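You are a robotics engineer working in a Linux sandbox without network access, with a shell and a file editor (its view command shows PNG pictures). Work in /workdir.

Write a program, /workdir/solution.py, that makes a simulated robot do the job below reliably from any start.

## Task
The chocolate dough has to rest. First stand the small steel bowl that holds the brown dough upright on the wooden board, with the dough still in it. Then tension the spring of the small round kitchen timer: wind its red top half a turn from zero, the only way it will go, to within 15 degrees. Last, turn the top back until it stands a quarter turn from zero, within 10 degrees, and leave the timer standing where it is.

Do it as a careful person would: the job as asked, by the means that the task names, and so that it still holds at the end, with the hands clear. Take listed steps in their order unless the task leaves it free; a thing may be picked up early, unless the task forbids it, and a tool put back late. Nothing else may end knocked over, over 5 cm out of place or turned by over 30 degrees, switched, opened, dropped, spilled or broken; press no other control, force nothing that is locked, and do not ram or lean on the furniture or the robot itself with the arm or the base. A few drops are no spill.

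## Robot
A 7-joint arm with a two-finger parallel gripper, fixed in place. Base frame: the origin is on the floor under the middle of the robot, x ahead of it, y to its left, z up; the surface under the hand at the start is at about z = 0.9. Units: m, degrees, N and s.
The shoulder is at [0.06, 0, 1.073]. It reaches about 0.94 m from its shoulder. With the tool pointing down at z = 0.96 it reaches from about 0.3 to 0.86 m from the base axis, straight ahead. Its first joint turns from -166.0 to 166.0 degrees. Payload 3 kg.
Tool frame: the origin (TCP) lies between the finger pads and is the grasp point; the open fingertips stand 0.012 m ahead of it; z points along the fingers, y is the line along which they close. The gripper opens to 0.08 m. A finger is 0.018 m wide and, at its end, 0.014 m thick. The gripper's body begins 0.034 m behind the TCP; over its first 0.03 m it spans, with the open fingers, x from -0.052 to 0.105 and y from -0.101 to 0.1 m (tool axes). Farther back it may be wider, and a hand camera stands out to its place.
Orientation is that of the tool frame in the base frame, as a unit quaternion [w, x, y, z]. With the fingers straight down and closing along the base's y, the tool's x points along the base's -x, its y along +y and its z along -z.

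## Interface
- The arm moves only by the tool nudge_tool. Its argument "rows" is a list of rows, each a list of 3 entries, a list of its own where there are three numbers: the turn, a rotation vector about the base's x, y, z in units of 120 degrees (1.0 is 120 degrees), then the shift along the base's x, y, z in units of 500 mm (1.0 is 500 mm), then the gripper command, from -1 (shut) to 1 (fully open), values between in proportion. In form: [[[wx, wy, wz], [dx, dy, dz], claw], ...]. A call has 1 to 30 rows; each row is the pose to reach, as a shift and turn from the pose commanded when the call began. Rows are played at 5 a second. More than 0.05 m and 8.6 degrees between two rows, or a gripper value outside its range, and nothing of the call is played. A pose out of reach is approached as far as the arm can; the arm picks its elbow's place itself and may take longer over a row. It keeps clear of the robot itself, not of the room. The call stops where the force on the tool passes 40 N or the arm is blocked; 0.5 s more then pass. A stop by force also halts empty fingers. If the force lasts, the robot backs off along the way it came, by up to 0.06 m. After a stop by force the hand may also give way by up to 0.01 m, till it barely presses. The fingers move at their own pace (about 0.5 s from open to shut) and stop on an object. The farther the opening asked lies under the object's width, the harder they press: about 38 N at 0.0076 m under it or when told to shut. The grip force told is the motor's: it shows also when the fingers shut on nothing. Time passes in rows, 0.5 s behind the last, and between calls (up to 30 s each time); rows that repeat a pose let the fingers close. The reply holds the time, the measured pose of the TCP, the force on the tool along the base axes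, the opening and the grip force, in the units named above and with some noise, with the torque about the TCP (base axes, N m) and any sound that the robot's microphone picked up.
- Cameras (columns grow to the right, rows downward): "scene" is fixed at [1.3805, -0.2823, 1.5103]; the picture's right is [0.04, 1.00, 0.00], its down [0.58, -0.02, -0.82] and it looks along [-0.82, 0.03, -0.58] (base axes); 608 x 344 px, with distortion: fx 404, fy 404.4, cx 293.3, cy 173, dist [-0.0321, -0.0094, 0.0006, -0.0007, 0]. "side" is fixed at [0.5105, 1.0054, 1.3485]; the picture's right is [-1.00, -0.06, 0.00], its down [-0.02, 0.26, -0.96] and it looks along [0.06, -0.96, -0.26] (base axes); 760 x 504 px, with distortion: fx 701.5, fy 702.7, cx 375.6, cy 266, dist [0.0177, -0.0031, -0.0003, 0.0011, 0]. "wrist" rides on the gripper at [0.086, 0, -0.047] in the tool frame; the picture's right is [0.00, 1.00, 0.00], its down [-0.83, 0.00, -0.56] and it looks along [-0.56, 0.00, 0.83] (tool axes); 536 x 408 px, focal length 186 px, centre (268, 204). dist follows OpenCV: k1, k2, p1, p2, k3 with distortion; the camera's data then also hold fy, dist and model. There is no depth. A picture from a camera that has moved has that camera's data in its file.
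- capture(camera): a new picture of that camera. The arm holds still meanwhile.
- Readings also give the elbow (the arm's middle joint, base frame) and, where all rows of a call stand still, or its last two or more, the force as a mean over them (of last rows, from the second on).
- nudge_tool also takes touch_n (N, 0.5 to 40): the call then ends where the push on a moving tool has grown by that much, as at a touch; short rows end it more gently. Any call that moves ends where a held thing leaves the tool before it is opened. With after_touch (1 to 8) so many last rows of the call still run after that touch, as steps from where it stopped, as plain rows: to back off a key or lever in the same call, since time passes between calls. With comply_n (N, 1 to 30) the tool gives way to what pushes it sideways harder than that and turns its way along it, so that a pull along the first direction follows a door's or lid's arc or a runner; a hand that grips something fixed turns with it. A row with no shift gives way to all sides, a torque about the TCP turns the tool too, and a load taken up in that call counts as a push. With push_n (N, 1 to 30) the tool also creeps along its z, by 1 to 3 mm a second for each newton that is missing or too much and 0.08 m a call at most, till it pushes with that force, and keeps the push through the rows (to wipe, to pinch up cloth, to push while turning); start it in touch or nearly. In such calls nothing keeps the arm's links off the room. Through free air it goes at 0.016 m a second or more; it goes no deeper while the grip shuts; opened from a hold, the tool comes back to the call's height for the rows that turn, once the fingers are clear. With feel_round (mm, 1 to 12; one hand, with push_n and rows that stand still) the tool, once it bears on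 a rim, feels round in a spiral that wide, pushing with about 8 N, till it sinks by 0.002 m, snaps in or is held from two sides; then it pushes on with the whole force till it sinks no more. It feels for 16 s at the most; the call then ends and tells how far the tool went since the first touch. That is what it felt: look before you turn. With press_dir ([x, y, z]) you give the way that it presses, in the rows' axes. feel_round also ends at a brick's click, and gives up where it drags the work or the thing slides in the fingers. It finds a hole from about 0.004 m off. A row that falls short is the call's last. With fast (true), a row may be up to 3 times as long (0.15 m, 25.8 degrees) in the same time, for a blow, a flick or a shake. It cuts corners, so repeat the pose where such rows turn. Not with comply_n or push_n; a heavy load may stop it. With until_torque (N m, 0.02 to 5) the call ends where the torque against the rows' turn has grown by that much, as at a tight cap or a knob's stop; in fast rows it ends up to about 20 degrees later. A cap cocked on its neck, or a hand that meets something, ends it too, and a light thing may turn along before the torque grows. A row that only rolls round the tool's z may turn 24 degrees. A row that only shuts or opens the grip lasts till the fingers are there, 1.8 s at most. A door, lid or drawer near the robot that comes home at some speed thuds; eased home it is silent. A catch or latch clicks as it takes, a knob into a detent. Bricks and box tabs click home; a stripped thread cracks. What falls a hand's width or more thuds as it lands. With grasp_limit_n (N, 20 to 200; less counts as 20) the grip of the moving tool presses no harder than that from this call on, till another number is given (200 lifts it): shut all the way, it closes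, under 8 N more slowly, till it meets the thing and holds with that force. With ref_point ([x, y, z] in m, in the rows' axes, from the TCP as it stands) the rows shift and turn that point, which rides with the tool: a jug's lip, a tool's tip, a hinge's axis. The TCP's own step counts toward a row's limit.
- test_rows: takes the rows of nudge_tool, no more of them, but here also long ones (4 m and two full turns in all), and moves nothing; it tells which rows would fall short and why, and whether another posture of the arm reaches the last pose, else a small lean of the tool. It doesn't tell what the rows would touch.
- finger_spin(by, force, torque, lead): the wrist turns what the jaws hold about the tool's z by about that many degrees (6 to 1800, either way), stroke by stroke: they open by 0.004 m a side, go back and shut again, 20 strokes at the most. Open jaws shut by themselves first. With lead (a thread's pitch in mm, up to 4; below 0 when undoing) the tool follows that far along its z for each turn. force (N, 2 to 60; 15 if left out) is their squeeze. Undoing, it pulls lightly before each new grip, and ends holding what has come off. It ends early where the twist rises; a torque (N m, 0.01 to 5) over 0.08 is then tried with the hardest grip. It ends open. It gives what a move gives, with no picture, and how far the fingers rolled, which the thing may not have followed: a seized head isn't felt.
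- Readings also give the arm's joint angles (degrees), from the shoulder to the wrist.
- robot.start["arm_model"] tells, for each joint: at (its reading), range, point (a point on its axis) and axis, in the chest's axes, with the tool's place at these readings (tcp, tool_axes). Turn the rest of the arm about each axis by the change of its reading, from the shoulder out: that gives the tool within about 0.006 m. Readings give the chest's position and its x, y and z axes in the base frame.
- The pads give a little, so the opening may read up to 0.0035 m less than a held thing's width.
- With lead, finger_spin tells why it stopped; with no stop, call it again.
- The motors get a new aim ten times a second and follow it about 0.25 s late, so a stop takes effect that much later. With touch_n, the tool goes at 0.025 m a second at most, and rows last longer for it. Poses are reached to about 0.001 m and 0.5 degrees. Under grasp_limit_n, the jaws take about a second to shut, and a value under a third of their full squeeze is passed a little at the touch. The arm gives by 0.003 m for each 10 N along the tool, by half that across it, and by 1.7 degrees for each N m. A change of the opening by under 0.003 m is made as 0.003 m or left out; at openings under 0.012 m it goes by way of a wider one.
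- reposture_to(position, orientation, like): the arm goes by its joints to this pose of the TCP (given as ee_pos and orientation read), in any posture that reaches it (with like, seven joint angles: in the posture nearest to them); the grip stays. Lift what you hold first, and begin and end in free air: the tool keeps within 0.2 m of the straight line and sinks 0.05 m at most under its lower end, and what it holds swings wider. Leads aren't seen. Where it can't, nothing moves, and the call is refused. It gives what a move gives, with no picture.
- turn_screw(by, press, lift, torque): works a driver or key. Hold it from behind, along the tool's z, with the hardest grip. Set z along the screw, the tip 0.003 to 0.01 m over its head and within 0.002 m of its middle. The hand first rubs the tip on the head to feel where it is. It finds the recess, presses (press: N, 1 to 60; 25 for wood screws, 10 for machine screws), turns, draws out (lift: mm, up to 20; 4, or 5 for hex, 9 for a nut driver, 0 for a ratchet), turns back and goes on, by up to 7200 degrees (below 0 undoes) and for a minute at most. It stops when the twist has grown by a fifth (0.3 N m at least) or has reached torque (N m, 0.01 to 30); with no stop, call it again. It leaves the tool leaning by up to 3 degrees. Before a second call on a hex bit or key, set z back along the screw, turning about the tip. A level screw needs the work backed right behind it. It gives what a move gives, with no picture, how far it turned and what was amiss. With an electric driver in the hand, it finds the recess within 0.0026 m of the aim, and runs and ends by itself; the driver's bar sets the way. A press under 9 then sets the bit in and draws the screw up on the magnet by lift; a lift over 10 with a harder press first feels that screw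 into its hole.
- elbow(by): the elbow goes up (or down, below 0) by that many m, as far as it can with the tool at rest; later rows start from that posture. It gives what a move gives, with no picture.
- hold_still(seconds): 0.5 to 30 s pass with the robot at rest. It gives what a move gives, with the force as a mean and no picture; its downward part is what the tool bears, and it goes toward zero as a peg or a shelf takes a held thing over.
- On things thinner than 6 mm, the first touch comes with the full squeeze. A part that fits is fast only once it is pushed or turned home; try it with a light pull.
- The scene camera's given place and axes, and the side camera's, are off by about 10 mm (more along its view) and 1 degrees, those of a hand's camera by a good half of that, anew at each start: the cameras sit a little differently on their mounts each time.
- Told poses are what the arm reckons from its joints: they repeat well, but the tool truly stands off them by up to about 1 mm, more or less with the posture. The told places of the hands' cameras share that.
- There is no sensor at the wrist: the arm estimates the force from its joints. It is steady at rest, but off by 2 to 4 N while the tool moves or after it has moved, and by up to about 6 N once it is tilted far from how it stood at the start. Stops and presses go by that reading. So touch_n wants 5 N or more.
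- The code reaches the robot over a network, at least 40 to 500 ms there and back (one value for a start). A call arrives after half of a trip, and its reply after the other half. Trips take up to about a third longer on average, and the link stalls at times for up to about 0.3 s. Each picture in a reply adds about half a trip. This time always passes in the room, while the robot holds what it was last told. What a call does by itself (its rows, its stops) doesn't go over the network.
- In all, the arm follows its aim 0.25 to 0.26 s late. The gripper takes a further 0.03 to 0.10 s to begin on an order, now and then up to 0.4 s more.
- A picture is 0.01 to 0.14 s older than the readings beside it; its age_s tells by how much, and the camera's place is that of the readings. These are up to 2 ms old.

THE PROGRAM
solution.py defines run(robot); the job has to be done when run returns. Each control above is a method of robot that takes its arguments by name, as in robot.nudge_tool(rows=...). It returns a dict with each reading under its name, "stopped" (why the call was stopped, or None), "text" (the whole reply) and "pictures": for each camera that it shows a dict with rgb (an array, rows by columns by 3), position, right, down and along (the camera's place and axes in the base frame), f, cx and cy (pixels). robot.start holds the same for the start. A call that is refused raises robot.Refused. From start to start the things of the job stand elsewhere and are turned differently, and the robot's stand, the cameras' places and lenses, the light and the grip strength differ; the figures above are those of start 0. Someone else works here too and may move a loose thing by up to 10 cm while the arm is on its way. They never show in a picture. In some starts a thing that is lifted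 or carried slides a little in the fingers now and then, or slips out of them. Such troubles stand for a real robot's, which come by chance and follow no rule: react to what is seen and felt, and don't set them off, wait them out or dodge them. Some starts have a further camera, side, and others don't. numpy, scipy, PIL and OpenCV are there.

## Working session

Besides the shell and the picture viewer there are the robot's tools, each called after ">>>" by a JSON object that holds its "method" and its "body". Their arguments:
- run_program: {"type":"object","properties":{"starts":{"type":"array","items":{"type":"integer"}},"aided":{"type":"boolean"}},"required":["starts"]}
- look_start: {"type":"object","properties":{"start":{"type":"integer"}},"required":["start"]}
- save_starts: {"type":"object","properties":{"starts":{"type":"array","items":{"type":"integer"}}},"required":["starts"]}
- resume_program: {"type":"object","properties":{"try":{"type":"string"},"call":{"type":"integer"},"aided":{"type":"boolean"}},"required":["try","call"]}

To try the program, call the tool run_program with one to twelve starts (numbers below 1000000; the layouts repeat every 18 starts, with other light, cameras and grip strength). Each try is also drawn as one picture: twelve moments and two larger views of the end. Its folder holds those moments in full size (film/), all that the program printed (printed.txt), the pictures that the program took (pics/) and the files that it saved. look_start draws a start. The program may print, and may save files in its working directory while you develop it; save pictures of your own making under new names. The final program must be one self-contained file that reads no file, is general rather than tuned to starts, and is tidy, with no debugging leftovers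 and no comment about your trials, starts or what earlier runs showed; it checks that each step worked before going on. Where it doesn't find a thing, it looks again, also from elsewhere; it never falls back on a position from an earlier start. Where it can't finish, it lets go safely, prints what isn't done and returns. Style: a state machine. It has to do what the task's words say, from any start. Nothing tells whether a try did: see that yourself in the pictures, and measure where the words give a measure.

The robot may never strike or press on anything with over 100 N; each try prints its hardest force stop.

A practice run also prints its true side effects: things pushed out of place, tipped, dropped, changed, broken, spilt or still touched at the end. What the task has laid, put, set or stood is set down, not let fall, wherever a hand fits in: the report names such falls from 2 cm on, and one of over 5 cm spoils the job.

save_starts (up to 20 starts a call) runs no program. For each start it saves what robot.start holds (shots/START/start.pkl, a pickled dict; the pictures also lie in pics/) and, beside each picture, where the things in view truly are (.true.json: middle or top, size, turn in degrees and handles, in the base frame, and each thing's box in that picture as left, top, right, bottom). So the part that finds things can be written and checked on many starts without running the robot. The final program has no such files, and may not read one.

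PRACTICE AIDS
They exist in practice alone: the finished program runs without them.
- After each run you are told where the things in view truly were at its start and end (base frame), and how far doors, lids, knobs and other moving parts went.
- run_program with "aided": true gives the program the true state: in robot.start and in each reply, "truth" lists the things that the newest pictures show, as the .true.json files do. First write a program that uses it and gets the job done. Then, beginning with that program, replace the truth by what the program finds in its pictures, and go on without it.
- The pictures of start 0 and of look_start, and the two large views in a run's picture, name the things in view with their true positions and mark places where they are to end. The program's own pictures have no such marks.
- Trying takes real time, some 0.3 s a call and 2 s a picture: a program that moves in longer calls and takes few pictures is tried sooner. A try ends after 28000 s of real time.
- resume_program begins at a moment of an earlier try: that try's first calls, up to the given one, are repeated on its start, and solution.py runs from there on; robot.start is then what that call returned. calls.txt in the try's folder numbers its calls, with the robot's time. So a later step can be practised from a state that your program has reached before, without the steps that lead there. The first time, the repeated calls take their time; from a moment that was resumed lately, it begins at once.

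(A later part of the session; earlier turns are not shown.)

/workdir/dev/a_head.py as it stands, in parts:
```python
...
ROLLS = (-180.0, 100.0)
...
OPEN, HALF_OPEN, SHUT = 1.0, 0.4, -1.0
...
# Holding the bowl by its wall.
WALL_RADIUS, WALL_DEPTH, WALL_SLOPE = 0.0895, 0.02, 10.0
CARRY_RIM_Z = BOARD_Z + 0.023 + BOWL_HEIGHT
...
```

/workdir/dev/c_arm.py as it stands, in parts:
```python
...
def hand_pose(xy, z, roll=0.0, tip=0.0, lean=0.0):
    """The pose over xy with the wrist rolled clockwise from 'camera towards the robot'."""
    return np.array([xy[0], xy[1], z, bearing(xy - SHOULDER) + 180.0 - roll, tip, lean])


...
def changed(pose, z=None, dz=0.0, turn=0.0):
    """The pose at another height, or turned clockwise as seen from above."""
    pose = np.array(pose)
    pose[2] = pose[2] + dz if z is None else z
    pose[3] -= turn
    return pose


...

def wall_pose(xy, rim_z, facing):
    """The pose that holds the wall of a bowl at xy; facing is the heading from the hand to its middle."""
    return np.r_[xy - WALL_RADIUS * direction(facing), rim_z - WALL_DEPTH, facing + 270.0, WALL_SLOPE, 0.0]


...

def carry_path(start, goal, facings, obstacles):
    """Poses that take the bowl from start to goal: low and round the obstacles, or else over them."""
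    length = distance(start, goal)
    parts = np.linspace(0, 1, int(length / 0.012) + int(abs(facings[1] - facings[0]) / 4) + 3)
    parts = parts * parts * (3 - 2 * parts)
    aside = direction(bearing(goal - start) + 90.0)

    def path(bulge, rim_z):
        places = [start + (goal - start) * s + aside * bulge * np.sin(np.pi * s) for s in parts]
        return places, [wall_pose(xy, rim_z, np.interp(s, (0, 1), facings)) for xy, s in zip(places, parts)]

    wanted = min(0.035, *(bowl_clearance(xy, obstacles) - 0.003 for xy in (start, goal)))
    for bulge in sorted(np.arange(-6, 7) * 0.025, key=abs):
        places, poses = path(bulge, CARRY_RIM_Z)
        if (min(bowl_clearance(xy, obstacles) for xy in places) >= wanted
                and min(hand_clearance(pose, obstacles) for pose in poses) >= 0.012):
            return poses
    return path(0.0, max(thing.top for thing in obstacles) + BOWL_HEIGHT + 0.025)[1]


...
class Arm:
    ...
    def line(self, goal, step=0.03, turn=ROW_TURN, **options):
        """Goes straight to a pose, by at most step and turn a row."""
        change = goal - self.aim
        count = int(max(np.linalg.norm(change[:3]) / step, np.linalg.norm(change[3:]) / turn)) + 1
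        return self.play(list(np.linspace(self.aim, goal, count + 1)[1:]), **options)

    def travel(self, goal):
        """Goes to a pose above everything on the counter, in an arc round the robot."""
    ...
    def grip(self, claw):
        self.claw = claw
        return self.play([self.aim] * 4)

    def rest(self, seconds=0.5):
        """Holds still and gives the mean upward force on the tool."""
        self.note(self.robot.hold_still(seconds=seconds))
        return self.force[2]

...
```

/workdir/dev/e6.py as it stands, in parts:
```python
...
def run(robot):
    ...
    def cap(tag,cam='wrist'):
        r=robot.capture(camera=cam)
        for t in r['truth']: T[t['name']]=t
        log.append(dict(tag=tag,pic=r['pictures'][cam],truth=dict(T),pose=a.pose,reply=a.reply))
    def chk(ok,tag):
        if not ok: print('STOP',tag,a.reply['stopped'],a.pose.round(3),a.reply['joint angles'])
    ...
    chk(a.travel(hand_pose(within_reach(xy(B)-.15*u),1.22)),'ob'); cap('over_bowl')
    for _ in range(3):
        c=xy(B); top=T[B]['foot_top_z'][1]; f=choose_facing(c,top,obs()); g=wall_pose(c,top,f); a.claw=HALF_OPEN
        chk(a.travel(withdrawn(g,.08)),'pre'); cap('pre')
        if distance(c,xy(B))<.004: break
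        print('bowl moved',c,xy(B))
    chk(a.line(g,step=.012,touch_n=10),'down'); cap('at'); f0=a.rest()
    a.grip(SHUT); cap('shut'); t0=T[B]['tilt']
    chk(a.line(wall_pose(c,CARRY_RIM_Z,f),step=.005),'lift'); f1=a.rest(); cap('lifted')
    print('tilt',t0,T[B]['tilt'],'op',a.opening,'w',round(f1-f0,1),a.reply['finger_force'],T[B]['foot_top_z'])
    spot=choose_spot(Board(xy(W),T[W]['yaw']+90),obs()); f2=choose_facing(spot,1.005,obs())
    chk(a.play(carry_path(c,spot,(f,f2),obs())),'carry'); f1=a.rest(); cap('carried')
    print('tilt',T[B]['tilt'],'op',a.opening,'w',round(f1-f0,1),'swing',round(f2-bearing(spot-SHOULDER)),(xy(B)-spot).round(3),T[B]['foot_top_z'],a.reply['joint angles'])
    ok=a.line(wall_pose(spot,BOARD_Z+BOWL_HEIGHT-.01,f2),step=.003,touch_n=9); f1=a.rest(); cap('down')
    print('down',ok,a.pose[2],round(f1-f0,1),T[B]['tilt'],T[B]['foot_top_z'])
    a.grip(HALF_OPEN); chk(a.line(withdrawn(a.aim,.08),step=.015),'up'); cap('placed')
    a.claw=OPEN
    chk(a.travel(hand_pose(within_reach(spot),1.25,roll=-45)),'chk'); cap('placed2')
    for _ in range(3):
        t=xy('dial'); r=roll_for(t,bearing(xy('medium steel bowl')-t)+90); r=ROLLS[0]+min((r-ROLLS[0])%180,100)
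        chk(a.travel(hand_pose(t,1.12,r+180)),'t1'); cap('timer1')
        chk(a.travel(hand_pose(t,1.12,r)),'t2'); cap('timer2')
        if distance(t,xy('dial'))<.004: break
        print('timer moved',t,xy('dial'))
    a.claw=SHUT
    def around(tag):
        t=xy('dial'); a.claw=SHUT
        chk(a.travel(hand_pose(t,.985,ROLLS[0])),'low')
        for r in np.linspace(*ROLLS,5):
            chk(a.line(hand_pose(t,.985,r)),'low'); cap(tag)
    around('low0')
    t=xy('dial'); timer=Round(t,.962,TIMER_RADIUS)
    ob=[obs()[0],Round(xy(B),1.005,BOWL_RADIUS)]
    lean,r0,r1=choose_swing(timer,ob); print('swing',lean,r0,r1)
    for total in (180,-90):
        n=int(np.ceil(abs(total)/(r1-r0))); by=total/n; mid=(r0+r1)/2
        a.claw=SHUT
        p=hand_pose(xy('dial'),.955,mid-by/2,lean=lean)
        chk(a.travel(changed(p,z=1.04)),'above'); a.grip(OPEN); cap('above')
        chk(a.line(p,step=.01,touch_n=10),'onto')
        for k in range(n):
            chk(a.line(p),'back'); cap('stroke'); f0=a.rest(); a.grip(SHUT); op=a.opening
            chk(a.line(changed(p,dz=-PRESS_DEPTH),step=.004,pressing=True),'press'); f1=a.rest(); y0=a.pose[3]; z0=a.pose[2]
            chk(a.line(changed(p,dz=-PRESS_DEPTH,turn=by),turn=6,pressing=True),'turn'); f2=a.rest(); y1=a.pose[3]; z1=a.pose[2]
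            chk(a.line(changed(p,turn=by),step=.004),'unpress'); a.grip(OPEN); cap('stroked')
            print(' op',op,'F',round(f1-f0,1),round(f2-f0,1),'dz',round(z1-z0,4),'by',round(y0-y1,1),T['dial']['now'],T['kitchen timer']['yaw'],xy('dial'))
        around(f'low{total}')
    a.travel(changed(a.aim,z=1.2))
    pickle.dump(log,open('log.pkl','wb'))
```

```bash
cd /workdir; python3 - <<'E'
s=open('dev/c_arm.py').read()
s=s.replace('''def wall_pose(xy, rim_z, facing):''','''def wall_pose(xy, rim_z, facing, sag=0.0):''').replace("facing + 270.0, WALL_SLOPE, 0.0]","facing + 270.0, WALL_SLOPE + sag, 0.0]")
s=s.replace("def carry_path(start, goal, facings, obstacles):","def carry_path(start, goal, facings, sag, obstacles):").replace("np.interp(s, (0, 1), facings))","np.interp(s, (0, 1), facings), sag)")
open('dev/c_arm.py','w').write(s)
s=open('dev/e6.py').read()
s=s.replace("""    chk(a.line(wall_pose(c,CARRY_RIM_Z,f),step=.005),'lift'); f1=a.rest(); cap('lifted')
""","""    chk(a.line(wall_pose(c,CARRY_RIM_Z,f),step=.005),'lift')
    for _ in range(2):
        sag=max(0,np.degrees((a.opening-.003)/.018)); chk(a.line(wall_pose(c,CARRY_RIM_Z,f,sag),turn=3),'level')
    f1=a.rest(); cap('lifted')
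""").replace("(f,f2),obs()","(f,f2),sag,obs()").replace("""round(f1-f0,1),a.reply['finger_force'],T[B]['foot_top_z'])""","""round(f1-f0,1),a.reply['finger_force'],T[B]['centre'][2])""")
s=s.replace("""(xy(B)-spot).round(3),T[B]['foot_top_z'],a.reply['joint angles'])""","""(xy(B)-spot).round(3),T[B]['centre'][2])""").replace("cap('carried')","cap('carried'); cap('carried_scene','scene')")
s=s.replace("step=.003,touch_n=9","step=.002,turn=1,touch_n=10").replace("T[B]['tilt'],T[B]['foot_top_z'])\n    a.grip(HALF","T[B]['tilt'])\n    a.grip(HALF")
s=s.replace("""    a.claw=SHUT
    def around(tag):
        t=xy('dial'); a.claw=SHUT
        chk(a.travel(hand_pose(t,.985,ROLLS[0])),'low')
""","""    def around(tag):
        t=xy('dial'); a.line(changed(a.aim,z=1.03)); a.grip(SHUT)
        chk(a.line(hand_pose(t,1.03,ROLLS[0])),'low'); chk(a.line(hand_pose(t,.985,ROLLS[0]),step=.015),'low')
""").replace("""        a.claw=SHUT
        p=""","""        p=""").replace("chk(a.travel(changed(p,z=1.04)),'above')","a.line(changed(a.aim,z=1.04)); chk(a.line(changed(p,z=1.04)),'above')")
s=s.replace("""            print(' op',op,'F',round(f1-f0,1),round(f2-f0,1),'dz',round(z1-z0,4),'by',round(y0-y1,1),T['dial']['now'],T['kitchen timer']['yaw'],xy('dial'))""","""        print(' F',round(f1-f0,1),round(f2-f0,1),'dz',round(z1-z0,4),T['dial']['now'],T['kitchen timer']['yaw'])""")
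open('dev/e6.py','w').write(s)
E
cat dev/a_head.py dev/c_arm.py dev/e6.py > solution.py; python3 -c "import solution"
```

```text
(no output)
```

>>> {"method": "run_program", "body": {"starts": [36,37,20,39,40,41,42,43,44], "aided": true}}

```text
start 36: the program ran to its end; ended at 181 s after 115 calls; force stops 0; side effects: none; picture: runs/012_start36/film.png
truly, at the start (base frame, m): small steel bowl middle [0.918, -0.161, 0.959], turned -90.0 degrees; wooden pastry board middle [0.487, -0.092, 0.908], turned 80.0 degrees; dial middle [0.381, -0.5, 0.948], turned to 0.0 degrees (shut 0.0, open 355.0); kitchen timer middle [0.381, -0.5, 0.917], turned -91.0 degrees
truly, at the end (base frame, m): small steel bowl middle [0.488, -0.095, 0.961], turned -93.0 degrees; wooden pastry board middle [0.487, -0.092, 0.908], turned 80.0 degrees; dial middle [0.382, -0.501, 0.948], turned to 83.2 degrees (shut 0.0, open 355.0); kitchen timer middle [0.382, -0.501, 0.917], turned -91.0 degrees; medium steel bowl middle [0.721, -0.382, 0.952], turned -90.0 degrees
truly, parts that move: dial turns from 0 (shut) to 355 (open) degrees: 0 at the start, 0 to 180.1 on the way, 83.2 at the end; hob plus key slides from 0 (shut) to 2 (open) mm: -0 at the start, -0 to -0 on the way, -0 at the end; hob minus key slides from 0 (shut) to 2 (open) mm: -0 at the start, -0 to -0 on the way, -0 at the end; right ring key slides from 0 (shut) to 2 (open) mm: -0 at the start, -0 to -0 on the way, -0 at the end; middle ring key slides from 0 (shut) to 2 (open) mm: -0 at the start, -0 to -0 on the way, -0 at the end; front left ring key slides from 0 (shut) to 2 (open) mm: -0 at the start, -0 to -0 on the way, -0 at the end; right cupboard door turns from 0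 (shut) to 108 (open) degrees: 0 at the start, 0 to 0 on the way, 0 at the end
STOP ob None [ 7.60000e-01 -1.32000e-01  1.22300e+00  1.69331e+02  1.14000e-01
 -1.10000e-02] [-12.9, 48.4, 8.6, 21.9, -6.9, 109.9, 1.1]
tilt 1 1 op 0.0029 w -7.6 40.6 0.984
tilt 2 op 0.0036 w -7.5 swing 0 [-0.001 -0.003] 0.968
down False 0.996 -5.2 0
swing 0.0 -165.0 90.0
 F 17.3 21.2 dz 0.0 179.8 -91.0
 F 18.8 18.0 dz -0.0001 85.5 -91.0

start 37: the program ran to its end; ended at 225 s after 147 calls; force stops 0; side effects: none; picture: runs/012_start37/film.png
truly, at the start (base frame, m): small steel bowl middle [0.161, 0.818, 0.959], turned 0.0 degrees; wooden pastry board middle [0.068, 0.42, 0.908], turned 90.0 degrees; dial middle [0.353, 0.443, 0.948], turned to 0.0 degrees (shut 0.0, open 355.0); teaspoon middle [-0.176, 0.525, 0.907], turned -6.0 degrees; kitchen timer middle [0.353, 0.443, 0.917], turned 135.0 degrees; wooden spoon middle [-0.22, 0.59, 0.908], turned 4.0 degrees; hob plus key middle [-0.095, 0.714, 0.903], slid to -0.0 (shut 0.0, open 0.002); hob minus key middle [-0.135, 0.714, 0.903], slid to -0.0 (shut 0.0, open 0.002); medium steel bowl middle [0.382, 0.621, 0.952], turned 0.0 degrees; chocolate dough middle [0.157, 0.814, 0.94]; vanilla batter middle [0.386, 0.623, 0.916]; right ring key middle [-0.195, 0.714, 0.903], slid to -0.0 (shut 0.0, open 0.002); middle ring key middle [-0.235, 0.714, 0.903], slid to -0.0 (shut 0.0, open 0.002)
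truly, at the end (base frame, m): small steel bowl middle [0.065, 0.422, 0.961], turned -32.0 degrees; wooden pastry board middle [0.068, 0.42, 0.908], turned 90.0 degrees; dial middle [0.353, 0.443, 0.948], turned to 78.9 degrees (shut 0.0, open 355.0); kitchen timer middle [0.353, 0.443, 0.917], turned 132.0 degrees; medium steel bowl middle [0.382, 0.621, 0.952], turned 0.0 degrees; vanilla batter middle [0.386, 0.623, 0.916]; chocolate dough middle [0.059, 0.419, 0.942]
truly, parts that move: dial turns from 0 (shut) to 355 (open) degrees: 0 at the start, 0 to 178.2 on the way, 78.9 at the end; hob plus key slides from 0 (shut) to 2 (open) mm: -0 at the start, -0 to -0 on the way, -0 at the end; hob minus key slides from 0 (shut) to 2 (open) mm: -0 at the start, -0 to -0 on the way, -0 at the end; right ring key slides from 0 (shut) to 2 (open) mm: -0 at the start, -0 to -0 on the way, -0 at the end; middle ring key slides from 0 (shut) to 2 (open) mm: -0 at the start, -0 to -0 on the way, -0 at the end; front left ring key slides from 0 (shut) to 2 (open) mm: -0 at the start, -0 to -0 on the way, -0 at the end; back left ring key slides from 0 (shut) to 2 (open) mm: -0 at the start, -0 to -0 on the way, -0 at the end
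tilt 1 0 op 0.0035 w -6.6 28.0 0.984
tilt 1 op 0.0038 w -6.0 swing -40 [-0.004  0.001] 0.983
down False 0.9846 -4.3 1
swing -20.0 -55.0 7.5
 F 18.9 17.0 dz 0.0 177.2 134.0
 F 17.4 18.5 dz 0.0001 81.3 132.0

start 20: the program ran to its end; ended at 215 s after 148 calls; force stops 0; side effects: none; picture: runs/012_start20/film.png
truly, at the start (base frame, m): small steel bowl middle [0.868, -0.061, 0.959], turned -90.0 degrees; wooden pastry board middle [0.47, 0.032, 0.908], turned 0.0 degrees; dial middle [0.481, -0.212, 0.948], turned to 0.0 degrees (shut 0.0, open 355.0); teaspoon middle [0.575, 0.276, 0.907], turned -96.0 degrees; wooden spoon middle [0.64, 0.32, 0.908], turned -86.0 degrees; top left drawer unit drawer middle [0.527, 0.48, 0.779], slid to 0.0 (shut 0.0, open 0.475); right ring key middle [0.764, 0.295, 0.903], slid to -0.0 (shut 0.0, open 0.002); hob minus key middle [0.764, 0.235, 0.903], slid to -0.0 (shut 0.0, open 0.002); middle ring key middle [0.764, 0.335, 0.903], slid to -0.0 (shut 0.0, open 0.002); hob plus key middle [0.764, 0.195, 0.903], slid to -0.0 (shut 0.0, open 0.002); front left ring key middle [0.764, 0.375, 0.903], slid to -0.0 (shut 0.0, open 0.002); back left ring key middle [0.764, 0.415, 0.903], slid to -0.0 (shut 0.0, open 0.002)
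truly, at the end (base frame, m): small steel bowl middle [0.465, 0.035, 0.961], turned -28.0 degrees; wooden pastry board middle [0.47, 0.032, 0.908], turned 0.0 degrees; dial middle [0.481, -0.21, 0.948], turned to 79.5 degrees (shut 0.0, open 355.0); kitchen timer middle [0.481, -0.21, 0.917], turned 107.0 degrees; medium steel bowl middle [0.671, -0.282, 0.952], turned -90.0 degrees; vanilla batter middle [0.673, -0.286, 0.916]; chocolate dough middle [0.458, 0.029, 0.942]
truly, parts that move: dial turns from 0 (shut) to 355 (open) degrees: 0 at the start, 0 to 177.1 on the way, 79.5 at the end; top left drawer unit drawer slides from 0 (shut) to 475 (open) mm: 0 at the start, 0 to 0 on the way, 0 at the end; right ring key slides from 0 (shut) to 2 (open) mm: -0 at the start, -0 to -0 on the way, -0 at the end; hob minus key slides from 0 (shut) to 2 (open) mm: -0 at the start, -0 to -0 on the way, -0 at the end; middle ring key slides from 0 (shut) to 2 (open) mm: -0 at the start, -0 to -0 on the way, -0 at the end; hob plus key slides from 0 (shut) to 2 (open) mm: -0 at the start, -0 to -0 on the way, -0 at the end; front left ring key slides from 0 (shut) to 2 (open) mm: -0 at the start, -0 to -0 on the way, -0 at the end; back left ring key slides from 0 (shut) to 2 (open) mm: -0 at the start, -0 to -0 on the way, -0 at the end
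tilt 1 2 op 0.0076 w -6.5 22.6 0.986
tilt 2 op 0.0076 w -7.4 swing 50 [-0.004  0.002] 0.986
down False 0.9852 -2.4 1
swing 0.0 -40.0 27.5
 F 19.6 19.6 dz -0.0003 176.8 109.0
 F 19.3 18.8 dz -0.0004 81.8 107.0

start 39: the program ran to its end; ended at 220 s after 147 calls; force stops 0; side effects: none; picture: runs/012_start39/film.png
truly, at the start (base frame, m): small steel bowl middle [0.692, 0.536, 0.959], turned -45.0 degrees; wooden pastry board middle [0.268, 0.286, 0.908], turned 40.0 degrees; dial middle [0.604, 0.058, 0.948], turned to 0.0 degrees (shut 0.0, open 355.0); teaspoon middle [0.251, 0.562, 0.907], turned -51.0 degrees; wooden spoon middle [0.262, 0.643, 0.908], turned -41.0 degrees; hob plus key middle [0.438, 0.643, 0.903], slid to -0.0 (shut 0.0, open 0.002); hob minus key middle [0.409, 0.671, 0.903], slid to -0.0 (shut 0.0, open 0.002); right ring key middle [0.367, 0.713, 0.903], slid to -0.0 (shut 0.0, open 0.002); medium steel bowl middle [0.71, 0.24, 0.952], turned -45.0 degrees; chocolate dough middle [0.686, 0.535, 0.94]; middle ring key middle [0.339, 0.742, 0.903], slid to -0.0 (shut 0.0, open 0.002); vanilla batter middle [0.713, 0.238, 0.916]
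truly, at the end (base frame, m): small steel bowl middle [0.269, 0.291, 0.961], turned -108.0 degrees; wooden pastry board middle [0.268, 0.286, 0.908], turned 40.0 degrees; dial middle [0.606, 0.055, 0.948], turned to 77.2 degrees (shut 0.0, open 355.0); kitchen timer middle [0.606, 0.055, 0.917], turned -155.0 degrees; medium steel bowl middle [0.71, 0.24, 0.952], turned -45.0 degrees; vanilla batter middle [0.713, 0.238, 0.916]
truly, parts that move: dial turns from 0 (shut) to 355 (open) degrees: 0 at the start, 0 to 176.6 on the way, 77.2 at the end; hob plus key slides from 0 (shut) to 2 (open) mm: -0 at the start, -0 to -0 on the way, -0 at the end; hob minus key slides from 0 (shut) to 2 (open) mm: -0 at the start, -0 to -0 on the way, -0 at the end; right ring key slides from 0 (shut) to 2 (open) mm: -0 at the start, -0 to -0 on the way, -0 at the end; middle ring key slides from 0 (shut) to 2 (open) mm: -0 at the start, -0 to -0 on the way, -0 at the end; front left ring key slides from 0 (shut) to 2 (open) mm: -0 at the start, -0 to -0 on the way, -0 at the end; back left ring key slides from 0 (shut) to 2 (open) mm: -0 at the start, -0 to -0 on the way, -0 at the end
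tilt 1 1 op 0.0032 w -6.2 36.5 0.984
tilt 1 op 0.0032 w -6.4 swing -80 [0.001 0.005] 0.984
down False 0.9843 -4.1 1
swing 0.0 -92.5 -15.0
 F 18.7 17.4 dz 0.0 176.2 -153.0
 F 20.0 21.1 dz 0.0003 79.5 -155.0

start 40: the program ran to its end; ended at 226 s after 124 calls; force stops 0; side effects: none; picture: runs/012_start40/film.png
truly, at the start (base frame, m): small steel bowl middle [0.111, 0.818, 0.959], turned 0.0 degrees; wooden pastry board middle [0.069, 0.476, 0.908], turned 2.0 degrees; dial middle [0.45, 0.433, 0.948], turned to 0.0 degrees (shut 0.0, open 355.0); medium steel bowl middle [0.332, 0.621, 0.952], turned 0.0 degrees; vanilla batter middle [0.336, 0.623, 0.916]; kitchen timer middle [0.45, 0.433, 0.917], turned -91.0 degrees; chocolate dough middle [0.107, 0.814, 0.94]
truly, at the end (base frame, m): small steel bowl middle [0.066, 0.476, 0.961], turned 4.0 degrees; wooden pastry board middle [0.069, 0.476, 0.908], turned 2.0 degrees; dial middle [0.449, 0.433, 0.948], turned to 80.4 degrees (shut 0.0, open 355.0); kitchen timer middle [0.449, 0.433, 0.917], turned -92.0 degrees; medium steel bowl middle [0.332, 0.621, 0.952], turned 0.0 degrees; vanilla batter middle [0.336, 0.623, 0.916]; vanilla petit four middle [0.697, 0.66, 0.926], turned 0.0 degrees
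truly, parts that move: dial turns from 0 (shut) to 355 (open) degrees: 0 at the start, 0 to 177.3 on the way, 80.4 at the end; hob plus key slides from 0 (shut) to 2 (open) mm: -0 at the start, -0 to -0 on the way, -0 at the end; hob minus key slides from 0 (shut) to 2 (open) mm: -0 at the start, -0 to -0 on the way, -0 at the end; right ring key slides from 0 (shut) to 2 (open) mm: -0 at the start, -0 to -0 on the way, -0 at the end; middle ring key slides from 0 (shut) to 2 (open) mm: -0 at the start, -0 to -0 on the way, -0 at the end; front left ring key slides from 0 (shut) to 2 (open) mm: -0 at the start, -0 to -0 on the way, -0 at the end
tilt 1 3 op 0.0039 w -6.3 38.8 0.988
tilt 3 op 0.0039 w -7.0 swing 0 [-0.003  0.001] 0.987
down False 0.9842 -2.6 1
swing 0.0 -120.0 -30.0
 F 17.5 16.9 dz 0.0 177.0 -93.0
 F 17.7 17.2 dz 0.0 83.1 -92.0

start 41: the program ran to its end; ended at 187 s after 115 calls; force stops 0; side effects: none; picture: runs/012_start41/film.png
truly, at the start (base frame, m): small steel bowl middle [0.692, 0.536, 0.959], turned -45.0 degrees; wooden pastry board middle [0.376, 0.342, 0.908], turned -43.0 degrees; dial middle [0.534, 0.054, 0.948], turned to 0.0 degrees (shut 0.0, open 355.0); teaspoon middle [0.251, 0.562, 0.907], turned -51.0 degrees; hob plus key middle [0.438, 0.643, 0.903], slid to -0.0 (shut 0.0, open 0.002); wooden spoon middle [0.262, 0.643, 0.908], turned -41.0 degrees; hob minus key middle [0.409, 0.671, 0.903], slid to -0.0 (shut 0.0, open 0.002); chocolate dough middle [0.686, 0.535, 0.94]; right ring key middle [0.367, 0.713, 0.903], slid to -0.0 (shut 0.0, open 0.002)
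truly, at the end (base frame, m): small steel bowl middle [0.376, 0.343, 0.961], turned -34.0 degrees; wooden pastry board middle [0.376, 0.342, 0.908], turned -43.0 degrees; dial middle [0.534, 0.054, 0.948], turned to 81.6 degrees (shut 0.0, open 355.0); kitchen timer middle [0.534, 0.054, 0.917], turned 145.0 degrees; medium steel bowl middle [0.71, 0.24, 0.952], turned -45.0 degrees; vanilla batter middle [0.713, 0.238, 0.916]; chocolate dough middle [0.369, 0.341, 0.942]
truly, parts that move: dial turns from 0 (shut) to 355 (open) degrees: 0 at the start, 0 to 179.3 on the way, 81.6 at the end; hob plus key slides from 0 (shut) to 2 (open) mm: -0 at the start, -0 to -0 on the way, -0 at the end; hob minus key slides from 0 (shut) to 2 (open) mm: -0 at the start, -0 to -0 on the way, -0 at the end; right ring key slides from 0 (shut) to 2 (open) mm: -0 at the start, -0 to -0 on the way, -0 at the end; middle ring key slides from 0 (shut) to 2 (open) mm: -0 at the start, -0 to -0 on the way, -0 at the end
tilt 1 1 op 0.0036 w -6.6 30.2 0.984
tilt 3 op 0.004 w -5.8 swing 0 [-0.003  0.001] 0.982
down False 0.9858 -3.8 3
swing 0.0 -165.0 90.0
 F 20.0 17.1 dz -0.0001 179.1 145.0
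 F 20.4 20.5 dz 0.0001 84.0 145.0

start 42: the program ran to its end; ended at 208 s after 147 calls; force stops 0; side effects: none; picture: runs/012_start42/film.png
truly, at the start (base frame, m): small steel bowl middle [0.692, 0.536, 0.959], turned -45.0 degrees; wooden pastry board middle [0.218, 0.349, 0.908], turned 48.0 degrees; dial middle [0.604, 0.051, 0.948], turned to 0.0 degrees (shut 0.0, open 355.0); kitchen timer middle [0.604, 0.051, 0.917], turned 101.0 degrees; medium steel bowl middle [0.709, 0.24, 0.952], turned -45.0 degrees; vanilla batter middle [0.713, 0.238, 0.916]
truly, at the end (base frame, m): small steel bowl middle [0.218, 0.354, 0.961], turned -87.0 degrees; wooden pastry board middle [0.218, 0.349, 0.908], turned 48.0 degrees; dial middle [0.608, 0.049, 0.948], turned to 80.4 degrees (shut 0.0, open 355.0); kitchen timer middle [0.608, 0.049, 0.917], turned 98.0 degrees; medium steel bowl middle [0.709, 0.24, 0.952], turned -45.0 degrees; vanilla batter middle [0.713, 0.238, 0.916]
truly, parts that move: dial turns from 0 (shut) to 355 (open) degrees: 0 at the start, 0 to 177.3 on the way, 80.4 at the end; hob plus key slides from 0 (shut) to 2 (open) mm: -0 at the start, -0 to -0 on the way, -0 at the end; hob minus key slides from 0 (shut) to 2 (open) mm: -0 at the start, -0 to -0 on the way, -0 at the end; right ring key slides from 0 (shut) to 2 (open) mm: -0 at the start, -0 to -0 on the way, -0 at the end; middle ring key slides from 0 (shut) to 2 (open) mm: -0 at the start, -0 to -0 on the way, -0 at the end; front left ring key slides from 0 (shut) to 2 (open) mm: -0 at the start, -0 to -0 on the way, -0 at the end; back left ring key slides from 0 (shut) to 2 (open) mm: -0 at the start, -0 to -0 on the way, -0 at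 the end; top left drawer unit drawer slides from 0 (shut) to 475 (open) mm: 0 at the start, 0 to 0 on the way, 0 at the end
tilt 1 1 op 0.0034 w -5.8 38.0 0.985
tilt 1 op 0.0034 w -5.5 swing -70 [-0.001  0.005] 0.985
down False 0.9848 -2.0 1
swing 0.0 -97.5 -15.0
 F 18.6 17.5 dz 0.0 176.7 99.0
 F 18.6 18.9 dz 0.0 82.6 98.0

start 43: the program ran to its end; ended at 213 s after 117 calls; force stops 0; side effects: none; picture: runs/012_start43/film.png
truly, at the start (base frame, m): small steel bowl middle [0.657, 0.571, 0.959], turned -45.0 degrees; wooden pastry board middle [0.173, 0.389, 0.908], turned 52.0 degrees; dial middle [0.44, 0.064, 0.948], turned to 0.0 degrees (shut 0.0, open 355.0); kitchen timer middle [0.44, 0.064, 0.917], turned -161.0 degrees; medium steel bowl middle [0.674, 0.275, 0.952], turned -45.0 degrees; vanilla batter middle [0.678, 0.274, 0.916]
truly, at the end (base frame, m): small steel bowl middle [0.173, 0.39, 0.961], turned -64.0 degrees; wooden pastry board middle [0.173, 0.389, 0.908], turned 52.0 degrees; dial middle [0.441, 0.062, 0.948], turned to 80.6 degrees (shut 0.0, open 355.0); kitchen timer middle [0.441, 0.062, 0.917], turned -162.0 degrees; medium steel bowl middle [0.674, 0.275, 0.952], turned -45.0 degrees; vanilla batter middle [0.678, 0.274, 0.916]
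truly, parts that move: dial turns from 0 (shut) to 355 (open) degrees: 0 at the start, 0 to 179.4 on the way, 80.6 at the end; hob plus key slides from 0 (shut) to 2 (open) mm: -0 at the start, -0 to -0 on the way, -0 at the end; hob minus key slides from 0 (shut) to 2 (open) mm: -0 at the start, -0 to -0 on the way, -0 at the end; right ring key slides from 0 (shut) to 2 (open) mm: -0 at the start, -0 to -0 on the way, -0 at the end; middle ring key slides from 0 (shut) to 2 (open) mm: -0 at the start, -0 to -0 on the way, -0 at the end; front left ring key slides from 0 (shut) to 2 (open) mm: -0 at the start, -0 to -0 on the way, -0 at the end; back left ring key slides from 0 (shut) to 2 (open) mm: -0 at the start, -0 to -0 on the way, -0 at the end; top left drawer unit drawer slides from 0 (shut) to 475 (open) mm: 0 at the start, 0 to 0 on the way, 0 at the end
tilt 1 4 op 0.0042 w -7.5 40.6 0.989
tilt 4 op 0.0042 w -8.3 swing -50 [0.    0.002] 0.989
down False 0.9842 -7.2 2
swing 0.0 -165.0 90.0
 F 23.3 21.4 dz -0.0001 179.1 -161.0
 F 21.2 21.1 dz 0.0002 83.3 -162.0

start 44: the program ran to its end; ended at 180 s after 115 calls; force stops 0; side effects: none; picture: runs/012_start44/film.png
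truly, at the start (base frame, m): small steel bowl middle [0.111, 0.868, 0.959], turned 0.0 degrees; wooden pastry board middle [0.018, 0.47, 0.908], turned 90.0 degrees; dial middle [0.479, 0.349, 0.948], turned to 0.0 degrees (shut 0.0, open 355.0); teaspoon middle [-0.226, 0.575, 0.907], turned -6.0 degrees; wooden spoon middle [-0.27, 0.64, 0.908], turned 4.0 degrees; hob plus key middle [-0.145, 0.764, 0.903], slid to -0.0 (shut 0.0, open 0.002); hob minus key middle [-0.185, 0.764, 0.903], slid to -0.0 (shut 0.0, open 0.002); right ring key middle [-0.245, 0.764, 0.903], slid to -0.0 (shut 0.0, open 0.002); middle ring key middle [-0.285, 0.764, 0.903], slid to -0.0 (shut 0.0, open 0.002)
truly, at the end (base frame, m): small steel bowl middle [0.01, 0.463, 0.961], turned 14.0 degrees; wooden pastry board middle [0.018, 0.47, 0.908], turned 90.0 degrees; dial middle [0.476, 0.35, 0.948], turned to 81.4 degrees (shut 0.0, open 355.0); kitchen timer middle [0.476, 0.35, 0.917], turned 120.0 degrees; medium steel bowl middle [0.332, 0.671, 0.952], turned 0.0 degrees
truly, parts that move: dial turns from 0 (shut) to 355 (open) degrees: 0 at the start, 0 to 180.4 on the way, 81.4 at the end; hob plus key slides from 0 (shut) to 2 (open) mm: -0 at the start, -0 to -0 on the way, -0 at the end; hob minus key slides from 0 (shut) to 2 (open) mm: -0 at the start, -0 to -0 on the way, -0 at the end; right ring key slides from 0 (shut) to 2 (open) mm: -0 at the start, -0 to -0 on the way, -0 at the end; middle ring key slides from 0 (shut) to 2 (open) mm: -0 at the start, -0 to -0 on the way, -0 at the end; right cupboard door turns from 0 (shut) to 108 (open) degrees: 0 at the start, 0 to 0 on the way, 0 at the end
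tilt 1 1 op 0.0036 w -7.5 31.1 0.985
tilt 1 op 0.0036 w -6.4 swing 0 [-0.007 -0.007] 0.986
down False 0.9854 -3.7 1
swing 0.0 -165.0 90.0
 F 18.9 18.3 dz 0.0001 178.1 121.0
 F 18.7 17.1 dz 0.0 83.7 120.0
```

```bash
cd /workdir; python3 - <<'E'
import pickle
from PIL import Image
L=pickle.load(open('runs/012_start36/log.pkl','rb'))
M=Image.new('RGB',(536*3,408*3))
for k,e in enumerate([e for e in L if e['tag'] in('over_board','over_bowl','pre','lifted','carried','placed','placed2','timer1','timer2')]):
    M.paste(Image.fromarray(e['pic']['rgb']),(k%3*536,k//3*408))
M.save('/tmp/a.png')
E
sed -i 's/WALL_RADIUS, WALL_DEPTH, WALL_SLOPE = 0.0895, 0.02, 10.0/WALL_RADIUS, WALL_DEPTH, WALL_SLOPE = 0.088, 0.025, 10.0/' dev/a_head.py; cat dev/a_head.py dev/c_arm.py dev/e6.py > solution.py
```

```text
(no output)
```

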